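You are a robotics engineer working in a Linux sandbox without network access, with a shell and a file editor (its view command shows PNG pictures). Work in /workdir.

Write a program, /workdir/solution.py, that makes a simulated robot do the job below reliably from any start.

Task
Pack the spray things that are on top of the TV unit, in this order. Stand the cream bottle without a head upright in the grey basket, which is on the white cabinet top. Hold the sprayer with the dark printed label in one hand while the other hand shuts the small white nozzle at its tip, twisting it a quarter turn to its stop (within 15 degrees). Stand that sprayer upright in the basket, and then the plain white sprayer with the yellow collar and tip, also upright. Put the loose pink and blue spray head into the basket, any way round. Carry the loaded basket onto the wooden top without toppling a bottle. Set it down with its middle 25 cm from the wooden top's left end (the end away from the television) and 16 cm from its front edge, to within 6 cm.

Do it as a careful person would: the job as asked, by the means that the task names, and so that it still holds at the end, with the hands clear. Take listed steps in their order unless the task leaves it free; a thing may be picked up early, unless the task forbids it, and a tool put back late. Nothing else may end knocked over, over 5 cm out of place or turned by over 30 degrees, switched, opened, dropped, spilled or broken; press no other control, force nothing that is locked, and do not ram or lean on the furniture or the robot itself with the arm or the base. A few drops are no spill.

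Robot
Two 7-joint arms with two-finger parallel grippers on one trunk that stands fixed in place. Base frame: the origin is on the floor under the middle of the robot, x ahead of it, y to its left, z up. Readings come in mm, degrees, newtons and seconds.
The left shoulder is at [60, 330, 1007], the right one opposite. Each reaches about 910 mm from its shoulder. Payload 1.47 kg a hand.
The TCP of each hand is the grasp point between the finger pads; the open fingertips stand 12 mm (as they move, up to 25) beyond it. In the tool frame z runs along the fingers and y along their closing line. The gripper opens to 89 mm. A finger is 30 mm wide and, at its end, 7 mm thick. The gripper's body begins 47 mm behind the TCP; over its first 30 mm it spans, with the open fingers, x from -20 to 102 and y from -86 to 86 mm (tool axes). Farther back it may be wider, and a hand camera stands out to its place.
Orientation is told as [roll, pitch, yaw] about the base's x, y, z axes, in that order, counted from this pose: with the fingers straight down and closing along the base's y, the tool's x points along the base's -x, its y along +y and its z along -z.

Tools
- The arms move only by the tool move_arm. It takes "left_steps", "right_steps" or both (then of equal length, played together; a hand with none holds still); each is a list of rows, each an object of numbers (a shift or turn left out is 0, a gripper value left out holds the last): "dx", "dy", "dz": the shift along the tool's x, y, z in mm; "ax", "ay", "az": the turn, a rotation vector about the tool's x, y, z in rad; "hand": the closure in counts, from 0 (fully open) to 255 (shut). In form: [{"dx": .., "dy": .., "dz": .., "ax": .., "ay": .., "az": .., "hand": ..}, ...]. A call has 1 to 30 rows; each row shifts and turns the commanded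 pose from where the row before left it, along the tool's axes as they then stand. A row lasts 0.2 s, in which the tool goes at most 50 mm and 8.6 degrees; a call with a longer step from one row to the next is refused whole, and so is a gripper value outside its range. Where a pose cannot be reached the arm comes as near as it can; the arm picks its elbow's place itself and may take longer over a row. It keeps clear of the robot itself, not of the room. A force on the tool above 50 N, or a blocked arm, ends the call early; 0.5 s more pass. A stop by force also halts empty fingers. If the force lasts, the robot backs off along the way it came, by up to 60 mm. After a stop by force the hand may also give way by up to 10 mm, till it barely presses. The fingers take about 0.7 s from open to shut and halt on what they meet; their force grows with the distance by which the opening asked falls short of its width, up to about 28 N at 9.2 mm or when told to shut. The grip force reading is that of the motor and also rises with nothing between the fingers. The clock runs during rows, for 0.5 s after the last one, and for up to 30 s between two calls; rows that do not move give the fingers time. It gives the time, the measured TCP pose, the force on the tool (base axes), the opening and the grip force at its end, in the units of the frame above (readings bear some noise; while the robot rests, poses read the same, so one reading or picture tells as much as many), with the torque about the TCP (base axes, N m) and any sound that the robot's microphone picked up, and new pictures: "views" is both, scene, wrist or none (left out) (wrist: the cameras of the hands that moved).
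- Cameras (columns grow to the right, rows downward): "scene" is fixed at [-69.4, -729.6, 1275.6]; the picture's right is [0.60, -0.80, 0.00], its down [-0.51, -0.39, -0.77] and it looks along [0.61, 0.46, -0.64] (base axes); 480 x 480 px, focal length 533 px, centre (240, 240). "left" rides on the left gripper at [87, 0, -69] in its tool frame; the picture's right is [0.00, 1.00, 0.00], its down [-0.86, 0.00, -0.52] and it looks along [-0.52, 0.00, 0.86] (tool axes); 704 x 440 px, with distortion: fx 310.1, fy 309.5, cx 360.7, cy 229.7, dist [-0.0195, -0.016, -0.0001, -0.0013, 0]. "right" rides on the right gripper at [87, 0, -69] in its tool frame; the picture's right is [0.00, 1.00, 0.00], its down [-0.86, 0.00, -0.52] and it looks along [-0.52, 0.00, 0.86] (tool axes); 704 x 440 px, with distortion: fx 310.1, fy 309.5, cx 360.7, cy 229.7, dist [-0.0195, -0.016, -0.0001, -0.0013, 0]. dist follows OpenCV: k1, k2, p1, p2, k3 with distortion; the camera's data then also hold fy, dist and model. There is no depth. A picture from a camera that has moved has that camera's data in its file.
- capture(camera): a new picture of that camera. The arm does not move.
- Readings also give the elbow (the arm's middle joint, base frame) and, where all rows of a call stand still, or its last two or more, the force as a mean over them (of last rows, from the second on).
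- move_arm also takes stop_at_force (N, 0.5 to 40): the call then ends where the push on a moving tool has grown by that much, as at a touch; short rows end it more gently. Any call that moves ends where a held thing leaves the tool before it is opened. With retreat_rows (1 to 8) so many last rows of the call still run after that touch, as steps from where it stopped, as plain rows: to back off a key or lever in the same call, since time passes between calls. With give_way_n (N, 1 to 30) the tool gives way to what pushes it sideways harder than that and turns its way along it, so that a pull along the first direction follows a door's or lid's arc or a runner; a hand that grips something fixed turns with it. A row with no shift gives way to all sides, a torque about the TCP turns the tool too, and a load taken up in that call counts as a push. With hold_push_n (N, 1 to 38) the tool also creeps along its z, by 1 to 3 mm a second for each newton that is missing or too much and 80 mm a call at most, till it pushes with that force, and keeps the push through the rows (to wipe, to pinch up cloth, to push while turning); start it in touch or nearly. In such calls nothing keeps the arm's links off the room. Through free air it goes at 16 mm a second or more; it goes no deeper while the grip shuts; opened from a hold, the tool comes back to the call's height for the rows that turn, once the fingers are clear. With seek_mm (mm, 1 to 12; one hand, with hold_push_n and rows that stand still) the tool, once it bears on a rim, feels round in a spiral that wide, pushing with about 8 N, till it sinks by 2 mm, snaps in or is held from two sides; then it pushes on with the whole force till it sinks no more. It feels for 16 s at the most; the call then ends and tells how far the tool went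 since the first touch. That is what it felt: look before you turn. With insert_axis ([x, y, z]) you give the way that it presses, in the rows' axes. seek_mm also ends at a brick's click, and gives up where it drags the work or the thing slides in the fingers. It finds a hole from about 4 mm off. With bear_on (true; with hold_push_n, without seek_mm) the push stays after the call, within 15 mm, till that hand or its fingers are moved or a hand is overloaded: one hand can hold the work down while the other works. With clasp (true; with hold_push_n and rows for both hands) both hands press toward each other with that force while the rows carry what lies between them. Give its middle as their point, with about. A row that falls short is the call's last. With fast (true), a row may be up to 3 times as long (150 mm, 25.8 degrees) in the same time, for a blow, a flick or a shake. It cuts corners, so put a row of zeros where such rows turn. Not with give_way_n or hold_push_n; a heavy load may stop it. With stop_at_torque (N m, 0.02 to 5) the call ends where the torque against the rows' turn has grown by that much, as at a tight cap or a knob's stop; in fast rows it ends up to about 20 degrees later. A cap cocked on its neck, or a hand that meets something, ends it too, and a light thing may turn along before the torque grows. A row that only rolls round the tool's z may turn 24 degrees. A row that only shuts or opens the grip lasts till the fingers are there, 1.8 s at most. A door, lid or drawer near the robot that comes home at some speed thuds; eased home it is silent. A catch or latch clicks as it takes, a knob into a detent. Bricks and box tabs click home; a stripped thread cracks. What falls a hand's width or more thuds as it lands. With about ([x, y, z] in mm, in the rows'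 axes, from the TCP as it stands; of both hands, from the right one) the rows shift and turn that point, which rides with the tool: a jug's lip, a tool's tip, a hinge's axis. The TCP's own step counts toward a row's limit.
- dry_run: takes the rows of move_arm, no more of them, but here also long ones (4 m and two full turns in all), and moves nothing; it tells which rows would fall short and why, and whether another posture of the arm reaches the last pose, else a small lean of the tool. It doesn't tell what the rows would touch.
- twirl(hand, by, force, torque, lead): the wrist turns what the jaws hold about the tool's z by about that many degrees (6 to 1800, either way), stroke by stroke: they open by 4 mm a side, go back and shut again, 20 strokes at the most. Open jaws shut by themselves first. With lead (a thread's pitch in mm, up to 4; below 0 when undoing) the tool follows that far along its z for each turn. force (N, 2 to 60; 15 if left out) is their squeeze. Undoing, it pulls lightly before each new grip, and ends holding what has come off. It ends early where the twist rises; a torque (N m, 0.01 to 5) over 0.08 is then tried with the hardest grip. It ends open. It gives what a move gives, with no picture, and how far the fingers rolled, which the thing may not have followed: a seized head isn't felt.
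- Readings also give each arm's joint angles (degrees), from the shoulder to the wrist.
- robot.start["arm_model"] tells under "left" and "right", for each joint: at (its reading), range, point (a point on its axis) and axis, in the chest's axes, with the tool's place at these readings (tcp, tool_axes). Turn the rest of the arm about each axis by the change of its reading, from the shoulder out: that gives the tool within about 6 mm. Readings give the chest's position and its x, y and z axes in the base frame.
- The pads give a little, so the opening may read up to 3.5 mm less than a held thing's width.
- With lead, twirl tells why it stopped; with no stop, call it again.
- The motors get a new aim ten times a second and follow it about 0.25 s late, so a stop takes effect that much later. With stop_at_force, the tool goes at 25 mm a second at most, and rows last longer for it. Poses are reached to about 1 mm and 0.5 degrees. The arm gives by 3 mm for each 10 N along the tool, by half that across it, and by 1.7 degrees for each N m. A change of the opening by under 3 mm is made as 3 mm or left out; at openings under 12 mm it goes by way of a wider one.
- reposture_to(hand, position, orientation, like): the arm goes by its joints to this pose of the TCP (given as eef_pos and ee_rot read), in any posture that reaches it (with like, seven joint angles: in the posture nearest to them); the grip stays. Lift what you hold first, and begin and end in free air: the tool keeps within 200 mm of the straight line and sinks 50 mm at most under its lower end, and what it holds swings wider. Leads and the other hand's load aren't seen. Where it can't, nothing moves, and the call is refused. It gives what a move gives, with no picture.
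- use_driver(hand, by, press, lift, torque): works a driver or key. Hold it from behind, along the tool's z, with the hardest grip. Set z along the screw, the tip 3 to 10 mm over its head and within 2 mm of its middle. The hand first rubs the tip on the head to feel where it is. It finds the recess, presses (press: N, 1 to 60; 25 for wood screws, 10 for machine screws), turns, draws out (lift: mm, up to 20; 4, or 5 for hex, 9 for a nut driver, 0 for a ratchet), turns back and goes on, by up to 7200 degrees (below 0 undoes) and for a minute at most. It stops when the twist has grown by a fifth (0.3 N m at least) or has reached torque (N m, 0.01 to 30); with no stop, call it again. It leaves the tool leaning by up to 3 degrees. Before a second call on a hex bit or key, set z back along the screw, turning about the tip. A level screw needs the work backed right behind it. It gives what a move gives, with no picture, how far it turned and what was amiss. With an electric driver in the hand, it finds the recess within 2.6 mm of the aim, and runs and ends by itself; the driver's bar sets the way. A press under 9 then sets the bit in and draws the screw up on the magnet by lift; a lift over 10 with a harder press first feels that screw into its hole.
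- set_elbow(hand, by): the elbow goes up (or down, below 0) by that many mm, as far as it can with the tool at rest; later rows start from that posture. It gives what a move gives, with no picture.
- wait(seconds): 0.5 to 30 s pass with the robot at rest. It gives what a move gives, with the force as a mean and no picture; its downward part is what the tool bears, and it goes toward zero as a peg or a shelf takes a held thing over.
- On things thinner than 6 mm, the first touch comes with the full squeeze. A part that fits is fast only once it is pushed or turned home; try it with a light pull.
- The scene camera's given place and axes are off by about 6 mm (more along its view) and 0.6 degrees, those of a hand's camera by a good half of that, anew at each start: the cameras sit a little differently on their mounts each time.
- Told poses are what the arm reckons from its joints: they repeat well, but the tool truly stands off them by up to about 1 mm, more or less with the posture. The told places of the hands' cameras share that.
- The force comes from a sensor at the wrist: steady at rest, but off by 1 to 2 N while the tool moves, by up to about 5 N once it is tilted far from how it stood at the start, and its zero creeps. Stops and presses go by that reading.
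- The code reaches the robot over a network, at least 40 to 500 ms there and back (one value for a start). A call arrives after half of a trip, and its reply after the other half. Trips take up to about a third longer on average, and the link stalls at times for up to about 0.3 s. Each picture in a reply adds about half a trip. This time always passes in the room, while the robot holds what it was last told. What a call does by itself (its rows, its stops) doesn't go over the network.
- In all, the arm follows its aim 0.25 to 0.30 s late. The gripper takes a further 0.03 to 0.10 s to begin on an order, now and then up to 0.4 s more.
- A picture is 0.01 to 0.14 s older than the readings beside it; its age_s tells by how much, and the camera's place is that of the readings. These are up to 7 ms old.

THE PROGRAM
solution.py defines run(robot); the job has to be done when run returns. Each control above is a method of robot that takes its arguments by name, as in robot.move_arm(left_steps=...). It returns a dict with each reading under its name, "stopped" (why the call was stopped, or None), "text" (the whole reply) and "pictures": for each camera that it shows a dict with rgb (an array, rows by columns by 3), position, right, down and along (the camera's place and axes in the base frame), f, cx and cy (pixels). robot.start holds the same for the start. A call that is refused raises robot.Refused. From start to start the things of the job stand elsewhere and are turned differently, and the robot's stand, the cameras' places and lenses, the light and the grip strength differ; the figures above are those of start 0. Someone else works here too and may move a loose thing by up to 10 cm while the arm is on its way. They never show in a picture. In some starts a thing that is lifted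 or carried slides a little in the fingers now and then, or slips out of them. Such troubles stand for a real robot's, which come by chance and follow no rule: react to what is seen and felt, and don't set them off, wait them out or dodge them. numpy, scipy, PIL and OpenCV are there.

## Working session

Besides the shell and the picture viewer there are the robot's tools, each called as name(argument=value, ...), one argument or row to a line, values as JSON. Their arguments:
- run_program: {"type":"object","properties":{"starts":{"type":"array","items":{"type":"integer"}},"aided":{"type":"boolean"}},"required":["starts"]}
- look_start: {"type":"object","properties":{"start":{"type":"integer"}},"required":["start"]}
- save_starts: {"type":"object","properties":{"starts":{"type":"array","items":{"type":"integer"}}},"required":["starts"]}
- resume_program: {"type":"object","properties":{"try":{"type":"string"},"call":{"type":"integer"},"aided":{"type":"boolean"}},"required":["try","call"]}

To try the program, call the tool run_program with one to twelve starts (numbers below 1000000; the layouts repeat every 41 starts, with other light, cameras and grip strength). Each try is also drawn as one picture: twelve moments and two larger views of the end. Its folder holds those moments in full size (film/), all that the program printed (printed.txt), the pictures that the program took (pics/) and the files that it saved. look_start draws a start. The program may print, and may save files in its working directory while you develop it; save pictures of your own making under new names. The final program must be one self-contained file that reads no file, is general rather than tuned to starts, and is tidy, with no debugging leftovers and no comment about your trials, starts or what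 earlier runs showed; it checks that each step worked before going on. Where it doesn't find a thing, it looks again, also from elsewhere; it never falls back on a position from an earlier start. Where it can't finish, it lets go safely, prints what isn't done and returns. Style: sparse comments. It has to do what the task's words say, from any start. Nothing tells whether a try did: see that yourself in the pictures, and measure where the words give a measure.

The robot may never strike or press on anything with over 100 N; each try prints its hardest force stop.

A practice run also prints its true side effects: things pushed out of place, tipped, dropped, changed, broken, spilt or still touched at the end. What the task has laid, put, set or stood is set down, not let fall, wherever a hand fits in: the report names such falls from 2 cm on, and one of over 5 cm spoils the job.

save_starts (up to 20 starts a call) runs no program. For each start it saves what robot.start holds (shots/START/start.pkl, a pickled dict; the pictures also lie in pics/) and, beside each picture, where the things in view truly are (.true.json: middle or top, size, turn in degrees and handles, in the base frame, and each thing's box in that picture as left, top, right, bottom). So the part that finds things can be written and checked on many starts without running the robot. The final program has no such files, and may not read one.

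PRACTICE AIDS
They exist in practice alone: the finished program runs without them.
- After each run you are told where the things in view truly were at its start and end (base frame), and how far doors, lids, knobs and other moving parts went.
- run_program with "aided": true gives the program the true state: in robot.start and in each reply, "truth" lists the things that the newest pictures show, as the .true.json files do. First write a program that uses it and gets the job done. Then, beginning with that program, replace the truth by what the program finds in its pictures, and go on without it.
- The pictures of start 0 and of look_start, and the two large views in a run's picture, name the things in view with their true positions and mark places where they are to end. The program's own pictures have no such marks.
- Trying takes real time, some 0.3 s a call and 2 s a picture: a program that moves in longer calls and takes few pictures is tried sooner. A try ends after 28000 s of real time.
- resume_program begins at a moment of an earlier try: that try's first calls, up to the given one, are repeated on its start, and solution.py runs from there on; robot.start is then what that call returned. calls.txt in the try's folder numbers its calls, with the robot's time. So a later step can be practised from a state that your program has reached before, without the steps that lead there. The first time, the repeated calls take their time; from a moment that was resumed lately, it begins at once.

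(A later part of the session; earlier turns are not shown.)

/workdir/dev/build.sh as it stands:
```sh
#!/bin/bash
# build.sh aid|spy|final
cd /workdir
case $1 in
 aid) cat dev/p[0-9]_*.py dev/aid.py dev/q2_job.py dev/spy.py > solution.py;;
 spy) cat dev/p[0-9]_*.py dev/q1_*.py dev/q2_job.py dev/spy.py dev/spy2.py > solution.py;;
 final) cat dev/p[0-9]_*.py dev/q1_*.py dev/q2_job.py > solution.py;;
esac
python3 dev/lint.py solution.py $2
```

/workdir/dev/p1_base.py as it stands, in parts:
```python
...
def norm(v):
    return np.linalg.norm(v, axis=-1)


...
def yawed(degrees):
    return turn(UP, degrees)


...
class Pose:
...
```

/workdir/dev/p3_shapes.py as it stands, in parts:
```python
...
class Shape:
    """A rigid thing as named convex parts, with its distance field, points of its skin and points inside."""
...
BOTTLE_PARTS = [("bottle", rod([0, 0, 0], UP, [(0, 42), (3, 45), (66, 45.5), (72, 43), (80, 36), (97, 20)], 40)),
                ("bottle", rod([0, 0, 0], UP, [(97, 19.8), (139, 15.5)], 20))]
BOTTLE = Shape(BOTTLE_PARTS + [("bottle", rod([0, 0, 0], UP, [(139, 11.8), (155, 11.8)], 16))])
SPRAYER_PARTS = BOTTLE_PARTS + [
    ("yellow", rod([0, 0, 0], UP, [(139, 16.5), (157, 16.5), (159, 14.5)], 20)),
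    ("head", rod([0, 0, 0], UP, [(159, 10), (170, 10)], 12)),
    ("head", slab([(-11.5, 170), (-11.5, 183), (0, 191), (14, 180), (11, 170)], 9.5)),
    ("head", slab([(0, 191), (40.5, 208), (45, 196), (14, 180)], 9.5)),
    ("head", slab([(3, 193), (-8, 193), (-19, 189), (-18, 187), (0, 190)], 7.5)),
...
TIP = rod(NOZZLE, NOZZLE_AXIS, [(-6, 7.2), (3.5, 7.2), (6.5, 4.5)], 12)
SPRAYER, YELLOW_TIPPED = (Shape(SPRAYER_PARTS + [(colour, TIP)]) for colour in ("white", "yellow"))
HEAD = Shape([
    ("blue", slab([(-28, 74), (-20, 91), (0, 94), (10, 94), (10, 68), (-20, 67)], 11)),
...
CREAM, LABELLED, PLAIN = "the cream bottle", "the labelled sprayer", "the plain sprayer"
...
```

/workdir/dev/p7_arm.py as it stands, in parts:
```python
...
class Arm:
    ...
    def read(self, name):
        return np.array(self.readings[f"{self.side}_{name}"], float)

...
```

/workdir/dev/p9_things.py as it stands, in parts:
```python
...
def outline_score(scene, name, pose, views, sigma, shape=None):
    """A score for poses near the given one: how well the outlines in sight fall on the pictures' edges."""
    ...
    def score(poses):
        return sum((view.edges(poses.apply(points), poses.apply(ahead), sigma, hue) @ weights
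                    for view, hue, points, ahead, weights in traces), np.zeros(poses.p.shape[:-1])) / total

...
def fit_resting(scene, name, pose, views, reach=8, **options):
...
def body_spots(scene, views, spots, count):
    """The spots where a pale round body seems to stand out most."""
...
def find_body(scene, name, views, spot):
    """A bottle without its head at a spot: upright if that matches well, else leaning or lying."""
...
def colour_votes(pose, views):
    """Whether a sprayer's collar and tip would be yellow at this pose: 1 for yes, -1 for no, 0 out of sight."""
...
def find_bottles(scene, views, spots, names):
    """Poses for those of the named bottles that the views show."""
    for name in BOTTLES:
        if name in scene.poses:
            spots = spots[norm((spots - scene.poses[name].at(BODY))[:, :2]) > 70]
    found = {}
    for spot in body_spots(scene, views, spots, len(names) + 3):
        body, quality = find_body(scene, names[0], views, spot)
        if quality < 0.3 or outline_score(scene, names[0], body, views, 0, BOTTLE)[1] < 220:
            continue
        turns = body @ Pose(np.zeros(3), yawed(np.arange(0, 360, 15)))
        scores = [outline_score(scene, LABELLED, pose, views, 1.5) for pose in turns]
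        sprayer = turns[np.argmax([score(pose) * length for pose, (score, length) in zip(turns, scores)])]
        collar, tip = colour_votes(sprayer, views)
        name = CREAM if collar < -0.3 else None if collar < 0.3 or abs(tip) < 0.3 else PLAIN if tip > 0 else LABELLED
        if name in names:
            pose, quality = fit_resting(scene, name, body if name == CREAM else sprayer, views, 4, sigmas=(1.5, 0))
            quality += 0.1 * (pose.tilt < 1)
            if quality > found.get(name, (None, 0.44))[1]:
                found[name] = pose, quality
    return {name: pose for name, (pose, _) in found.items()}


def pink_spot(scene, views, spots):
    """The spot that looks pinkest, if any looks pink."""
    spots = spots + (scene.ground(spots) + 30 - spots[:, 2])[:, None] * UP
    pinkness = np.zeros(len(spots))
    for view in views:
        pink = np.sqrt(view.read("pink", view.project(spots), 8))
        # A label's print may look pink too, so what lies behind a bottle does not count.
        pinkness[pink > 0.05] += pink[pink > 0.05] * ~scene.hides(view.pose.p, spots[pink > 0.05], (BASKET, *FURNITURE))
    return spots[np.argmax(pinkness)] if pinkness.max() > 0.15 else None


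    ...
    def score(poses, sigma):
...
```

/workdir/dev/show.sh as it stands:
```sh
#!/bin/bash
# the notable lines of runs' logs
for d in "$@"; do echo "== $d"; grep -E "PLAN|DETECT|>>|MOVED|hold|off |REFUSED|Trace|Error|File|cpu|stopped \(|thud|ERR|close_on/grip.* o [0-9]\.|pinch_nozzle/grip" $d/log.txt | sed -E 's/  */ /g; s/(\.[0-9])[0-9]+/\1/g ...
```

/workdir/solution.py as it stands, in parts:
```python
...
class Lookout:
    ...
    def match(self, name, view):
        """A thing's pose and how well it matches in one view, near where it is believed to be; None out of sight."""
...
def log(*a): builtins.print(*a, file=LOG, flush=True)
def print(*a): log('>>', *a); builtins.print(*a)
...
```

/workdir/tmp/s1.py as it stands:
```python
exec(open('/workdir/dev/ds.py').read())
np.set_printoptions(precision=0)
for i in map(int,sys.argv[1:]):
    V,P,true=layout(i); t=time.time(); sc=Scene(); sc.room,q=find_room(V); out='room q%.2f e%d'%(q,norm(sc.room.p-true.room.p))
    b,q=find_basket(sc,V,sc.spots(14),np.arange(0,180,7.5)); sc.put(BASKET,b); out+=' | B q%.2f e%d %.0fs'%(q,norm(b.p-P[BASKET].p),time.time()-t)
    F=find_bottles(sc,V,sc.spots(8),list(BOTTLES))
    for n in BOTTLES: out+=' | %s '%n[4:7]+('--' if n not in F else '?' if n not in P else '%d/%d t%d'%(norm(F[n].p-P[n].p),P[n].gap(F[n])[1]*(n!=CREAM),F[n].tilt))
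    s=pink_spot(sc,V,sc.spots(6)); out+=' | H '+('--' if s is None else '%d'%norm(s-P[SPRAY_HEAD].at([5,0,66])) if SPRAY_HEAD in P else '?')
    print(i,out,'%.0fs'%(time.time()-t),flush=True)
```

```bash
cd /workdir && python3 - <<'E'
s=open('dev/p9_things.py').read()
old=s[s.index('    found = {}\n    for spot in body_spots'):s.index('def pink_spot(')]
new='''    claims = {name: [] for name in names}
    for spot in body_spots(scene, views, spots, len(names) + 3):
        body, quality = find_body(scene, names[0], views, spot)
        if quality < 0.3 or outline_score(scene, names[0], body, views, 0, BOTTLE)[1] < 220:
            continue
        turns = body @ Pose(np.zeros(3), yawed(np.arange(0, 360, 10)))
        scores = [outline_score(scene, LABELLED, pose, views, 1.5, SPRAYER_TOP) for pose in turns]
        sprayer = turns[np.argmax([score(pose) * length for pose, (score, length) in zip(turns, scores)])]
        collar, tip = colour_votes(sprayer, views)
        name = CREAM if collar < -0.3 else None if collar < 0.3 or abs(tip) < 0.3 else PLAIN if tip > 0 else LABELLED
        if name in names:
            pose, quality = fit_resting(scene, name, body if name == CREAM else sprayer, views, 4, sigmas=(1.5, 0))
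            claims[name].append((quality + 0.15 * (pose.tilt < 1), pose))
    found = {}
    for name, rivals in claims.items():
        (best, pose), *others = sorted(rivals + [(0.36, None)], key=lambda claim: -claim[0])
        if all(best > quality + 0.1 for quality, other in others if other is None or norm(other.p - pose.p) > 40) and others:
            found[name] = pose
    return found


'''
new=new.replace('''    for name, rivals in claims.items():
        (best, pose), *others = sorted(rivals + [(0.36, None)], key=lambda claim: -claim[0])
        if all(best > quality + 0.1 for quality, other in others if other is None or norm(other.p - pose.p) > 40) and others:
            found[name] = pose
''','''    for name, rivals in claims.items():
        best, pose = max(rivals, key=lambda claim: claim[0], default=(0, None))
        if best > 0.46 and all(best > quality + 0.12 or norm(other.p - pose.p) < 40 for quality, other in rivals):
            found[name] = pose
''')
s=s.replace(old,new)
open('dev/p9_things.py','w').write(s)
s=open('dev/p3_shapes.py').read()
s=s.replace('''HEAD = Shape([''','''SPRAYER_TOP = Shape(SPRAYER_PARTS[len(BOTTLE_PARTS):] + [("white", TIP)])
HEAD = Shape([''')
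open('dev/p3_shapes.py','w').write(s)
E
sed -i 's/^    s=pink_spot/    sc.poses.update(F); s=pink_spot/' tmp/s1.py; python3 tmp/s1.py 3 13 22 > tmp/o1 & python3 tmp/s1.py 24 25 29; wait; cat tmp/o1; dev/build.sh spy
```

```text
24 room q2.50 e2 | B q0.59 e2 6s | cre 3/0 t0 | lab 174/165 t0 | pla -- | H 17 12s
25 room q3.99 e2 | B q0.51 e1 5s | cre -- | lab 3/1 t0 | pla -- | H 40 14s
29 room q3.69 e3 | B q0.57 e2 5s | cre 5/0 t0 | lab 172/170 t0 | pla -- | H 29 11s
3 room q3.81 e5 | B q0.59 e3 6s | cre 5/0 t0 | lab -- | pla -- | H 4 14s
13 room q3.79 e3 | B q0.52 e2 6s | cre 1/0 t0 | lab 2/0 t0 | pla -- | H 21 13s
22 room q2.96 e3 | B q0.58 e5 6s | cre 3/0 t0 | lab -- | pla -- | H 27 12s
```

run_program(
  starts=[73,34,24,29],
  aided=true,
)

```text
start 73: the program ran to its end; ended at 279 s after 135 calls; force stops 0; side effects: none; picture: runs/012_start73/film.png
truly, at the start (base frame, mm): spray bottle middle [600.0, -274.0, 519.0], turned -90.0 degrees; grey basket top [550.0, 115.0, 423.0], turned 97.0 degrees; garden sprayer middle [600.0, -424.0, 519.0], turned -90.0 degrees; triggerless white spray head nozzle middle [600.0, -376.0, 645.0], turned to 90.0 degrees (shut 0.0, open 90.0); triggerless sprayer middle [600.0, -594.0, 519.0], turned -90.0 degrees; pink and blue spray head middle [747.0, 57.0, 451.0], turned -97.0 degrees; basket middle [550.0, 115.0, 473.0], turned 97.0 degrees; wooden tv unit top top [660.0, -340.0, 442.0], turned -90.0 degrees; ceiling light switch middle [803.0, 82.0, 625.0], turned to 6.0 degrees (shut -6.0, open 6.0); wall lights switch middle [803.0, 51.0, 625.0], turned to 6.0 degrees (shut -6.0, open 6.0); tv light switch middle [803.0, 20.0, 625.0], turned to 6.0 degrees (shut -6.0, open 6.0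); triggerless white spray head middle [600.0, -420.0, 550.0], turned -90.0 degrees; pink and blue spray head nozzle middle [737.0, -21.0, 502.0], turned to 90.0 degrees (shut 0.0, open 90.0); pink and blue spray head trigger middle [741.0, 7.0, 480.0], turned to -0.0 degrees (shut 0.0, open 20.0); triggerless yellow-tipped spray head nozzle middle [600.0, -546.0, 645.0], turned to 90.0 degrees (shut 0.0, open 90.0)
truly, at the end (base frame, mm): spray bottle middle [703.0, -309.0, 522.0], turned -51.0 degrees; grey basket top [663.0, -308.0, 445.0], turned 90.0 degrees; garden sprayer middle [620.0, -224.0, 522.0], turned -131.0 degrees; triggerless white spray head nozzle middle [652.0, -187.0, 648.0], turned to 0.0 degrees (shut 0.0, open 90.0); triggerless sprayer middle [616.0, -390.0, 522.0], turned -22.0 degrees; pink and blue spray head middle [667.0, -350.0, 476.0], turned -49.0 degrees; basket middle [663.0, -308.0, 495.0], turned 90.0 degrees; wooden tv unit top top [660.0, -340.0, 442.0], turned -90.0 degrees; triggerless yellow-tipped spray head nozzle middle [571.0, -372.0, 648.0], turned to 90.0 degrees (shut 0.0, open 90.0); triggerless yellow-tipped spray head middle [613.0, -389.0, 553.0], turned -22.0 degrees; triggerless white spray head middle [623.0, -221.0, 553.0], turned -131.0 degrees
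truly, parts that move: triggerless white spray head nozzle turns from 0 (shut) to 90 (open) degrees: 90 at the start, -0 to 90 on the way, 0 at the end; ceiling light switch turns from -6 (shut) to 6 (open) degrees: 6 at the start, 6 to 6 on the way, 6 at the end; wall lights switch turns from -6 (shut) to 6 (open) degrees: 6 at the start, 6 to 6 on the way, 6 at the end; tv light switch turns from -6 (shut) to 6 (open) degrees: 6 at the start, 6 to 6 on the way, 6 at the end; pink and blue spray head nozzle turns from 0 (shut) to 90 (open) degrees: 90 at the start, 89.9 to 90 on the way, 89.9 at the end; pink and blue spray head trigger turns from 0 (shut) to 20 (open) degrees: -0 at the start, -0 to -0 on the way, -0 at the end; triggerless yellow-tipped spray head nozzle turns from 0 (shut) to 90 (open) degrees: 90 at the start, 90 to 90 on the way, 90 at the end; right white drawer slides from 0 (shut) to 260 (open) mm: 0 at the start, 0 to 0 on the way, 0 at the end
All done.

start 34: the program ran to its end; ended at 312 s after 137 calls; force stops 0; side effects: none; picture: runs/012_start34/film.png
truly, at the start (base frame, mm): spray bottle middle [593.0, -170.0, 519.0], turned -90.0 degrees; grey basket top [570.0, 110.0, 423.0], turned -90.0 degrees; garden sprayer middle [593.0, -320.0, 519.0], turned -90.0 degrees; triggerless white spray head nozzle middle [593.0, -272.0, 645.0], turned to 90.0 degrees (shut 0.0, open 90.0); triggerless sprayer middle [593.0, -490.0, 519.0], turned -90.0 degrees; pink and blue spray head middle [715.0, 153.0, 451.0], turned -87.0 degrees; basket middle [570.0, 110.0, 473.0], turned -90.0 degrees; wooden tv unit top top [610.0, -340.0, 442.0], turned -90.0 degrees; triggerless yellow-tipped spray head nozzle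 middle [593.0, -442.0, 645.0], turned to 90.0 degrees (shut 0.0, open 90.0); triggerless white spray head middle [593.0, -316.0, 550.0], turned -90.0 degrees; triggerless yellow-tipped spray head middle [593.0, -486.0, 550.0], turned -90.0 degrees; ceiling light switch middle [753.0, 82.0, 625.0], turned to 6.0 degrees (shut -6.0, open 6.0); wall lights switch middle [753.0, 51.0, 625.0], turned to 6.0 degrees (shut -6.0, open 6.0); tv light switch middle [753.0, 20.0, 625.0], turned to 6.0 degrees (shut -6.0, open 6.0); pink and blue spray head nozzle middle [719.0, 75.0, 502.0], turned to 90.0 degrees (shut 0.0, open 90.0); pink and blue spray head trigger middle [717.0, 103.0, 480.0], turned to -0.0 degrees (shut 0.0, open 20.0)
truly, at the end (base frame, mm): spray bottle middle [655.0, -306.0, 522.0], turned -52.0 degrees; grey basket top [611.0, -308.0, 445.0], turned -90.0 degrees; garden sprayer middle [573.0, -222.0, 522.0], turned -123.0 degrees; triggerless white spray head nozzle middle [599.0, -181.0, 648.0], turned to 0.0 degrees (shut 0.0, open 90.0); triggerless sprayer middle [571.0, -389.0, 522.0], turned -16.0 degrees; pink and blue spray head middle [611.0, -264.0, 476.0], turned 40.0 degrees; basket middle [611.0, -308.0, 495.0], turned -90.0 degrees; wooden tv unit top top [610.0, -340.0, 442.0], turned -90.0 degrees; triggerless yellow-tipped spray head nozzle middle [524.0, -376.0, 648.0], turned to 90.0 degrees (shut 0.0, open 90.0); triggerless yellow-tipped spray head middle [567.0, -388.0, 553.0], turned -16.0 degrees; triggerless white spray head middle [575.0, -219.0, 553.0], turned -123.0 degrees; basket middle [420.0, 850.0, 813.0], turned -4.0 degrees
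truly, parts that move: triggerless white spray head nozzle turns from 0 (shut) to 90 (open) degrees: 90 at the start, -0 to 90 on the way, 0 at the end; triggerless yellow-tipped spray head nozzle turns from 0 (shut) to 90 (open) degrees: 90 at the start, 90 to 90 on the way, 90 at the end; ceiling light switch turns from -6 (shut) to 6 (open) degrees: 6 at the start, 6 to 6 on the way, 6 at the end; wall lights switch turns from -6 (shut) to 6 (open) degrees: 6 at the start, 6 to 6 on the way, 6 at the end; tv light switch turns from -6 (shut) to 6 (open) degrees: 6 at the start, 6 to 6 on the way, 6 at the end; pink and blue spray head nozzle turns from 0 (shut) to 90 (open) degrees: 90 at the start, 90 to 90 on the way, 90 at the end; pink and blue spray head trigger turns from 0 (shut) to 20 (open) degrees: -0 at the start, -0 to -0 on the way, -0 at the end; left white drawer slides from 0 (shut) to 260 (open) mm: 0 at the start, 0 to 0 on the way, 0 at the end
Trying again: the basket was in the way of the pink and blue spray head.
All done.

start 24: the program ran to its end; ended at 262 s after 130 calls; force stops 0; side effects: none; picture: runs/012_start24/film.png
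truly, at the start (base frame, mm): spray bottle middle [483.0, -159.0, 519.0], turned 179.0 degrees; grey basket top [545.0, 108.0, 423.0], turned -96.0 degrees; garden sprayer middle [455.0, -320.0, 519.0], turned -90.0 degrees; triggerless white spray head nozzle middle [455.0, -271.0, 645.0], turned to 90.0 degrees (shut 0.0, open 90.0); triggerless sprayer middle [455.0, -490.0, 519.0], turned -90.0 degrees; pink and blue spray head middle [561.0, -161.0, 464.0], turned -150.0 degrees; basket middle [545.0, 108.0, 473.0], turned -96.0 degrees; wooden tv unit top top [560.0, -340.0, 442.0], turned -90.0 degrees; ceiling light switch middle [703.0, 82.0, 625.0], turned to 6.0 degrees (shut -6.0, open 6.0); wall lights switch middle [703.0, 51.0, 625.0], turned to 6.0 degrees (shut -6.0, open 6.0); tv light switch middle [703.0, 20.0, 625.0], turned to 6.0 degrees (shut -6.0, open 6.0); triggerless white spray head middle [455.0, -316.0, 550.0], turned -90.0 degrees; triggerless yellow-tipped spray head nozzle middle [455.0, -441.0, 645.0], turned to 90.0 degrees (shut 0.0, open 90.0); triggerless yellow-tipped spray head middle [455.0, -486.0, 550.0], turned -90.0 degrees; pink and blue spray head nozzle middle [558.0, -68.0, 454.0], turned to 90.0 degrees (shut 0.0, open 90.0); pink and blue spray head trigger middle [556.0, -104.0, 458.0], turned to -0.0 degrees (shut 0.0, open 20.0)
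truly, at the end (base frame, mm): spray bottle middle [505.0, -220.0, 522.0], turned -135.0 degrees; grey basket top [565.0, -307.0, 445.0], turned -90.0 degrees; garden sprayer middle [608.0, -309.0, 522.0], turned -130.0 degrees; triggerless white spray head nozzle middle [639.0, -272.0, 648.0], turned to 0.0 degrees (shut 0.0, open 90.0); triggerless sprayer middle [527.0, -394.0, 522.0], turned -8.0 degrees; pink and blue spray head middle [606.0, -418.0, 538.0], turned -75.0 degrees; basket middle [565.0, -307.0, 495.0], turned -90.0 degrees; wooden tv unit top top [560.0, -340.0, 442.0], turned -90.0 degrees; triggerless yellow-tipped spray head nozzle middle [479.0, -388.0, 648.0], turned to 90.0 degrees (shut 0.0, open 90.0); triggerless yellow-tipped spray head middle [523.0, -394.0, 553.0], turned -8.0 degrees; triggerless white spray head middle [610.0, -306.0, 553.0], turned -130.0 degrees; pink and blue spray head trigger middle [599.0, -390.0, 488.0], turned to -0.0 degrees (shut 0.0, open 20.0); basket middle [370.0, 850.0, 813.0], turned -4.0 degrees
truly, parts that move: triggerless white spray head nozzle turns from 0 (shut) to 90 (open) degrees: 90 at the start, -0 to 90 on the way, 0 at the end; ceiling light switch turns from -6 (shut) to 6 (open) degrees: 6 at the start, 6 to 6 on the way, 6 at the end; wall lights switch turns from -6 (shut) to 6 (open) degrees: 6 at the start, 6 to 6 on the way, 6 at the end; tv light switch turns from -6 (shut) to 6 (open) degrees: 6 at the start, 6 to 6 on the way, 6 at the end; triggerless yellow-tipped spray head nozzle turns from 0 (shut) to 90 (open) degrees: 90 at the start, 90 to 90 on the way, 90 at the end; pink and blue spray head nozzle turns from 0 (shut) to 90 (open) degrees: 90 at the start, 90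 to 90 on the way, 90 at the end; pink and blue spray head trigger turns from 0 (shut) to 20 (open) degrees: -0 at the start, -0 to -0 on the way, -0 at the end; right white drawer slides from 0 (shut) to 260 (open) mm: 0 at the start, 0 to 0 on the way, 0 at the end
All done.

start 29: the program ran to its end; ended at 268 s after 126 calls; force stops 0; side effects: none; picture: runs/012_start29/film.png
truly, at the start (base frame, mm): spray bottle middle [448.0, -220.0, 519.0], turned -90.0 degrees; grey basket top [513.0, 40.0, 423.0], turned -2.0 degrees; garden sprayer middle [448.0, -370.0, 519.0], turned -90.0 degrees; triggerless white spray head nozzle middle [448.0, -321.0, 645.0], turned to 90.0 degrees (shut 0.0, open 90.0); triggerless sprayer middle [448.0, -540.0, 519.0], turned -90.0 degrees; pink and blue spray head middle [516.0, -151.0, 487.0], turned 172.0 degrees; basket middle [513.0, 40.0, 473.0], turned -2.0 degrees; wooden tv unit top top [560.0, -390.0, 442.0], turned -90.0 degrees; triggerless yellow-tipped spray head nozzle middle [448.0, -491.0, 645.0], turned to 90.0 degrees (shut 0.0, open 90.0); triggerless white spray head middle [448.0, -366.0, 550.0], turned -90.0 degrees; wall lights switch middle [703.0, 2.0, 625.0], turned to 6.0 degrees (shut -6.0, open 6.0); ceiling light switch middle [703.0, 33.0, 625.0], turned to 6.0 degrees (shut -6.0, open 6.0); tv light switch middle [703.0, -30.0, 625.0], turned to 6.0 degrees (shut -6.0, open 6.0); triggerless yellow-tipped spray head middle [448.0, -536.0, 550.0], turned -90.0 degrees; pink and blue spray head trigger middle [544.0, -112.0, 453.0], turned to -0.0 degrees (shut 0.0, open 20.0)
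truly, at the end (base frame, mm): spray bottle middle [514.0, -443.0, 522.0], turned -128.0 degrees; grey basket top [566.0, -361.0, 445.0], turned -90.0 degrees; garden sprayer middle [597.0, -367.0, 522.0], turned 154.0 degrees; triggerless white spray head nozzle middle [641.0, -389.0, 648.0], turned to 0.0 degrees (shut 0.0, open 90.0); triggerless sprayer middle [515.0, -279.0, 522.0], turned -102.0 degrees; pink and blue spray head middle [605.0, -248.0, 538.0], turned 123.0 degrees; basket middle [566.0, -361.0, 495.0], turned -90.0 degrees; wooden tv unit top top [560.0, -390.0, 442.0], turned -90.0 degrees; triggerless yellow-tipped spray head middle [516.0, -275.0, 553.0], turned -102.0 degrees; triggerless yellow-tipped spray head nozzle middle [526.0, -232.0, 648.0], turned to 90.0 degrees (shut 0.0, open 90.0); triggerless white spray head middle [601.0, -369.0, 553.0], turned 154.0 degrees
truly, parts that move: triggerless white spray head nozzle turns from 0 (shut) to 90 (open) degrees: 90 at the start, -0 to 90 on the way, 0 at the end; triggerless yellow-tipped spray head nozzle turns from 0 (shut) to 90 (open) degrees: 90 at the start, 90 to 90 on the way, 90 at the end; wall lights switch turns from -6 (shut) to 6 (open) degrees: 6 at the start, 6 to 6 on the way, 6 at the end; ceiling light switch turns from -6 (shut) to 6 (open) degrees: 6 at the start, 6 to 6 on the way, 6 at the end; tv light switch turns from -6 (shut) to 6 (open) degrees: 6 at the start, 6 to 6 on the way, 6 at the end; pink and blue spray head trigger turns from 0 (shut) to 20 (open) degrees: -0 at the start, -0 to -0 on the way, -0 at the end; pink and blue spray head nozzle turns from 0 (shut) to 90 (open) degrees: 90 at the start, 90 to 90 on the way, 90 at the end; right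 white drawer slides from 0 (shut) to 260 (open) mm: 0 at the start, 0 to 0 on the way, 0 at the end
Trying again: the place for the pink and blue spray head has changed.
All done.
```

```bash
cd /workdir && dev/build.sh final >/dev/null; cp solution.py tmp/final_v1.py; dev/build.sh spy; W=135 dev/show.sh runs/012_start*; grep -h "room q" runs/012_start*/log.txt | awk 'NR%4==0'; cat > dev/qs.py <<'E'
import sys,re,numpy as np
S={}
for d in sys.argv[1:]:
    for l in open(d+'/log.txt'):
        m=re.match(r'\s+match (\w+) q(\S+) (?:e([\d.]+))?',l)
        if m: S.setdefault(m[1],[]).append((float(m[2]),float(m[3] or 0),d[-6:]))
for k,v in S.items(): a=np.array([x[:2] for x in v]); print(k,len(v),'q',np.percentile(a[:,0],[0,3,10,50]).round(2),'e',np.percentile(a[:,1],[50,90,100]).round(1),sorted(v)[:3])
E
python3 dev/qs.py runs/012_start*
```

```text
== runs/012_start24
 DETECT bask True bask e1.8/1
 DETECT crea True bask e1.8/1 crea e1.4 labe e2.1/0 plai e1.2/1
 DETECT head q0.7 e1.6 t94/6
 DETECT pink True bask e1.8/1 crea e1.4 labe e2.1/0 plai e1.2/1 pink e1.6 t94/6
PLAN cream bottle left w 37 cost 0.3 heading -56 tilt 34 goal [515.3 198.8 423. ] tilt 0 sway [-35.4 -35.4 0. ]
 hold crea q0.5 e9.8 t6 change [10.2 6.9]
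PLAN labelled sprayer right w 19 cost 0.8 heading 89 tilt 23 goal [587.2 103.3 423. ] tilt 0 sway [0. 0. 0.]
 hold labe q0.4 e3.2/2 t1 change [3.3 2.2]
 hold hole [ 0.5 -2.1 0.1]
45 t122 l shut_nozzle/pinch_nozzle/grip [ 504.1 -135.8 697.5] F [-0.4 0.3 0.6] o 14.3 
 hold labe q0.4 e10.6/2 t1 change [8.4 1. ]
PLAN plain sprayer right w 19 cost 0.7 heading 88 tilt 23 goal [490.9 25.5 423. ] tilt 0 sway [0. 0. 0.]
 hold plai q0.7 e2.2/0 change [1.7 0.4]
PLAN head right w 4.4 cost 2.2 heading 106 tilt 26 goal [614.8 5.6 512.8] tilt 155 sway [ -0. -50. 0.]
96 t198 r close_on/grip [ 577.7 -223.1 482.5] F [-1. -0.1 -0.3] o 4.4 
 hold pink q0.5 e3.4 t153/1 change [7.7 8. ]
 DETECT head q0.6 e1.0 t174/0
 DETECT pink True bask e4.8/0 crea e7.1 labe e8.1/0 plai e1.5/0 pink e1.0 t174/0
PLAN basket right w 3.2 cost 0.5 heading -5 tilt 13 goal [ 561.1 -309.7 442. ] tilt 0 sway 0
120 t240 r close_on/grip [436.4 125.1 483.7] F [-1. 0.3 0. ] o 3.3 
>> All done.
cpu 83.0
== runs/012_start29
 DETECT bask True bask e2.6/0
 DETECT crea True bask e2.6/0 crea e6.9 labe e0.7/1 plai e0.5/0
 DETECT head q0.7 e8.1 t127/1
 DETECT pink True bask e2.6/0 crea e6.9 labe e0.7/1 plai e0.5/0 pink e8.1 t127/1
PLAN cream bottle left w 37 cost 0.6 heading 1 tilt 35 goal [599.6 -4.2 423. ] tilt 0 sway [-50. 0. 0.]
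 hold crea q0.4 e1.9 change [1.1 0.8]
PLAN labelled sprayer right w 19 cost 0.8 heading 91 tilt 24 goal [511.7 78.7 423. ] tilt 0 sway [0. 0. 0.]
 hold labe q0.4 e5.5/1 t1 change [5.8 2. ]
 hold hole [ 0.6 0.2 -0.9]
46 t128 l shut_nozzle/pinch_nozzle/grip [ 459.1 -266.6 697.7] F [-4. -4.5 -0.4] o 14.3 
 hold labe q0.3 e8.2/2 change [4.1 2.5]
PLAN plain sprayer right w 19 cost 0.6 heading 90 tilt 24 goal [428.8 -3.5 423. ] tilt 0 sway [0. 0. 0.]
 hold plai q0.7 e1.1/0 change [2.6 0.5]
PLAN head right w 4.4 cost 0.4 heading 110 tilt 38 goal [413.6 88. 517. ] tilt 180 sway [ -0. -50. 0.]
98 t214 r close_on/grip [ 500.3 -204.1 535.9] F [0.3 1.5 0. ] o 4.5 
 hold pink q0.5 e4.9 t170/3 change [11.2 13.5]
>> Trying again: place for head has changed.
 hold pink q0.5 e5.8 t179/4 change [1.5 1. ]
PLAN basket right w 3.2 cost 1.4 heading 88 tilt 13 goal [ 563.1 -361. 442. ] tilt 0 sway 0
117 t246 r close_on/grip [512.3 -57.2 483.8] F [-0.1 -0.5 0.2] o 3.1 
>> All done.
cpu 80.5
== runs/012_start34
 DETECT bask True bask e1.0/0
 DETECT crea True bask e1.0/0 crea e1.7 labe e0.9/0 plai e1.5/0
 DETECT head q0.7 e1.4 t84/0
 DETECT pink True bask e1.0/0 crea e1.7 labe e0.9/0 plai e1.5/0 pink e1.4 t84/0
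PLAN cream bottle left w 37 cost 0.2 heading -54 tilt 35 goal [612.6 110.4 423. ] tilt 0 sway [0. 0. 0.]
 hold crea q0.6 e5.1 change [5.6 2.1]
PLAN labelled sprayer right w 19 cost 0.6 heading 90 tilt 23 goal [529.6 196.2 423. ] tilt 0 sway [0. 0. 0.]
 hold labe q0.4 e4.6/2 t1 change [4.4 2.1]
 hold hole [ 0.5 -4.2 -0.7]
44 t128 l shut_nozzle/pinch_nozzle/grip [ 551.4 -137.8 697.5] F [-1.4 1.4 4.3] o 14.9 
 hold labe q0.4 e3.0/4 change [1.4 3.1]
PLAN plain sprayer right w 19 cost 0.8 heading 90 tilt 17 goal [532.2 24.8 423. ] tilt 0 sway [0. 0. 0.]
 hold plai q0.6 e4.2/0 change [3.8 0.7]
PLAN basket right w 3.2 cost 0.0 heading 0 tilt 13 goal [509.5 155.1 420. ] tilt 0 sway 0
95 t219 r close_on/grip [458.8 114.3 484.9] F [-0.1 -0.3 0.5] o 3.3 
>> Trying again: basket was in way of head.
PLAN head left w 16 cost 4.0 heading -6 tilt 26 goal [518. 210.7 462.5] tilt 92 sway [-25. 0. 0.]
 hold pink q0.4 e3.3 t92/1 change [4.6 0.4]
PLAN basket right w 3.2 cost 0.3 heading 1 tilt 13 goal [ 610.2 -309.8 442. ] tilt 0 sway 0
127 t287 r close_on/grip [399.8 164.5 484.2] F [0.2 0.5 0.5] o 3.3 
>> All done.
cpu 70.2
== runs/012_start73
 DETECT bask True bask e3.8/0
 DETECT crea True bask e3.8/0 crea e1.8 labe e2.2/1 plai e1.0/0
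 DETECT head q0.6 e1.2 t85/0
 DETECT pink True bask e3.8/0 crea e1.8 labe e2.2/1 plai e1.0/0 pink e1.2 t85/0
PLAN cream bottle right w 37 cost 0.4 heading 2 tilt 35 goal [588.1 121.6 423. ] tilt 0 sway [0. 0. 0.]
 hold crea q0.5 e1.8 change [2.2 0.5]
PLAN labelled sprayer right w 19 cost 0.6 heading 91 tilt 23 goal [495.1 192.1 423. ] tilt 0 sway [0. 0. 0.]
 hold labe q0.4 e4.9/1 t1 change [5.6 1.7]
 hold hole [ 0.4 -1.1 -2.1]
43 t116 l shut_nozzle/pinch_nozzle/grip [ 554.5 -136.6 697.4] F [ 0.3 1.1 -1.1] o 14.3 
 hold labe q0.4 e4.6/3 change [2.5 2.7]
PLAN plain sprayer right w 19 cost 1.8 heading 90 tilt 11 goal [515.5 24.8 423. ] tilt 0 sway [0. 0. 0.]
 hold plai q0.5 e5.1/0 change [5.2 0.7]
PLAN head right w 16 cost 10.7 heading -12 tilt 37 goal [ 570.7 -169.1 481.5] tilt 92 sway [0. 0. 0.]
 hold pink q0.5 e4.0 t91/2 change [4.5 1.9]
PLAN head right w 16 cost 3.4 heading -19 tilt 9 goal [561.8 71.5 462.5] tilt 92 sway [ -0. -12. 0.]
 hold pink q0.6 e1.2 t92/0 change [2.2 2.2]
PLAN basket right w 3.2 cost 0.2 heading 6 tilt 13 goal [ 661.1 -308.8 442. ] tilt 0 sway 0
125 t256 r close_on/grip [439.8 107.3 484. ] F [-0.3 -0.4 0. ] o 3.1 
>> All done.
cpu 77.6
   room q2.33 [401.3 -59.6   0. ] [ 1.3 -0.6]
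   room q2.83 [ 403.3 -110.9    0. ] [ 3.3 -1.9]
   room q2.91 [449.8 -60.    0. ] [-0.2 -1. ]
   room q2.57 [500.5 -59.2   0. ] [ 0.5 -0.2]
crea 33 q [0.35 0.36 0.46 0.65] e [2.3 5.7 6.9] [(0.35, 6.8, 'tart34'), (0.36, 5.2, 'tart34'), (0.42, 5.7, 'tart73')]
bask 46 q [0.49 0.52 0.54 0.63] e [3.8 4.8 6.2] [(0.49, 3.7, 'tart73'), (0.52, 3.6, 'tart34'), (0.52, 3.7, 'tart73')]
labe 36 q [0.39 0.42 0.47 0.62] e [2.4 5.1 6.3] [(0.39, 3.6, 'tart34'), (0.42, 3.7, 'tart34'), (0.45, 5.2, 'tart24')]
pink 37 q [0.38 0.51 0.56 0.66] e [ 2.9  5.4 17.4] [(0.38, 17.4, 'tart24'), (0.51, 3.1, 'tart73'), (0.52, 2.0, 'tart73')]
plai 32 q [0.41 0.43 0.51 0.64] e [ 2.8  6.3 10. ] [(0.41, 10.0, 'tart29'), (0.43, 2.7, 'tart73'), (0.46, 0.9, 'tart29')]
```

View /workdir/runs/012_start29/film.png

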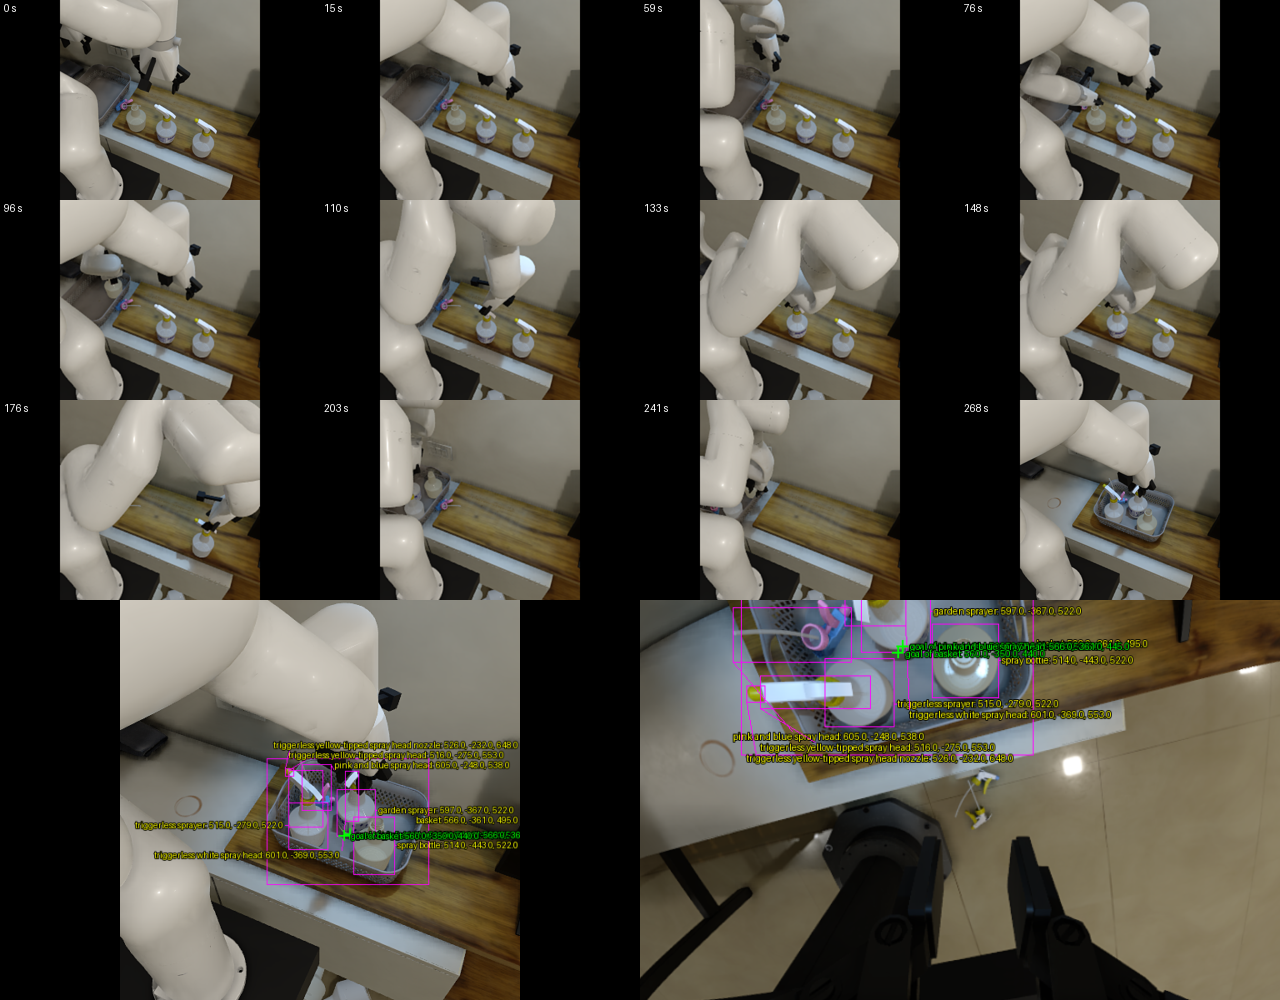

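```bash
cd /workdir && ls dev tmp runs | head -120 && wc -l dev/*.py && cat dev/build.sh
```

```text
dev:
aid.py
all.sh
build.sh
data.py
ds.py
e1.py
e2.py
e3.py
e4.py
e5.py
fake.py
kin.py
lint.py
mont.py
off.py
p1_base.py
p2_kin.py
p3_shapes.py
p4_view.py
p5_find.py
p6_scene.py
p7_arm.py
p8_plan.py
p9_things.py
q1_lookout.py
q2_job.py
qs.py
show.sh
spy.py
spy2.py
vis.py
x2.py
xlib.py

runs:
003_start0
004_start0
005_start15
006_start1
007_start18
007_start4
008_start18
008_start4
009_start18
010_start18
011_start41
011_start48
011_start51
011_start73
012_start24
012_start29
012_start34
012_start73

tmp:
a1.py
a2.py
a3.py
a4.py
a5.py
a6.py
a7.py
a8.py
a9.py
b1.py
b2.py
b3.py
b4.py
c1.py
c2.py
c3.py
fa.txt
fb.txt
final_v1.py
h1.py
heads.pkl
k1.py
k2.py
k3.py
k4.py
m.png
m1.png
m2.png
m_left_0.png
m_left_1.png
m_right_0.png
m_right_1.png
m_scene_0.png
m_scene_1.png
o1
o1.py
o2
o2.py
o3.py
s1.py
s2.py
shifts.pkl
t1.py
t2.py
tab.py
    48 dev/aid.py
    37 dev/data.py
    25 dev/ds.py
    16 dev/e1.py
    25 dev/e2.py
    16 dev/e3.py
    51 dev/e4.py
    70 dev/e5.py
    75 dev/fake.py
    32 dev/kin.py
    20 dev/lint.py
    14 dev/mont.py
    20 dev/off.py
   156 dev/p1_base.py
    90 dev/p2_kin.py
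   150 dev/p3_shapes.py
   141 dev/p4_view.py
    53 dev/p5_find.py
   113 dev/p6_scene.py
   253 dev/p7_arm.py
   307 dev/p8_plan.py
   232 dev/p9_things.py
   156 dev/q1_lookout.py
   271 dev/q2_job.py
     7 dev/qs.py
    76 dev/spy.py
    17 dev/spy2.py
    30 dev/vis.py
    62 dev/x2.py
    51 dev/xlib.py
  2614 total
#!/bin/bash
# build.sh aid|spy|final
cd /workdir
case $1 in
 aid) cat dev/p[0-9]_*.py dev/aid.py dev/q2_job.py dev/spy.py > solution.py;;
 spy) cat dev/p[0-9]_*.py dev/q1_*.py dev/q2_job.py dev/spy.py dev/spy2.py > solution.py;;
 final) cat dev/p[0-9]_*.py dev/q1_*.py dev/q2_job.py > solution.py;;
esac
python3 dev/lint.py solution.py $2
```

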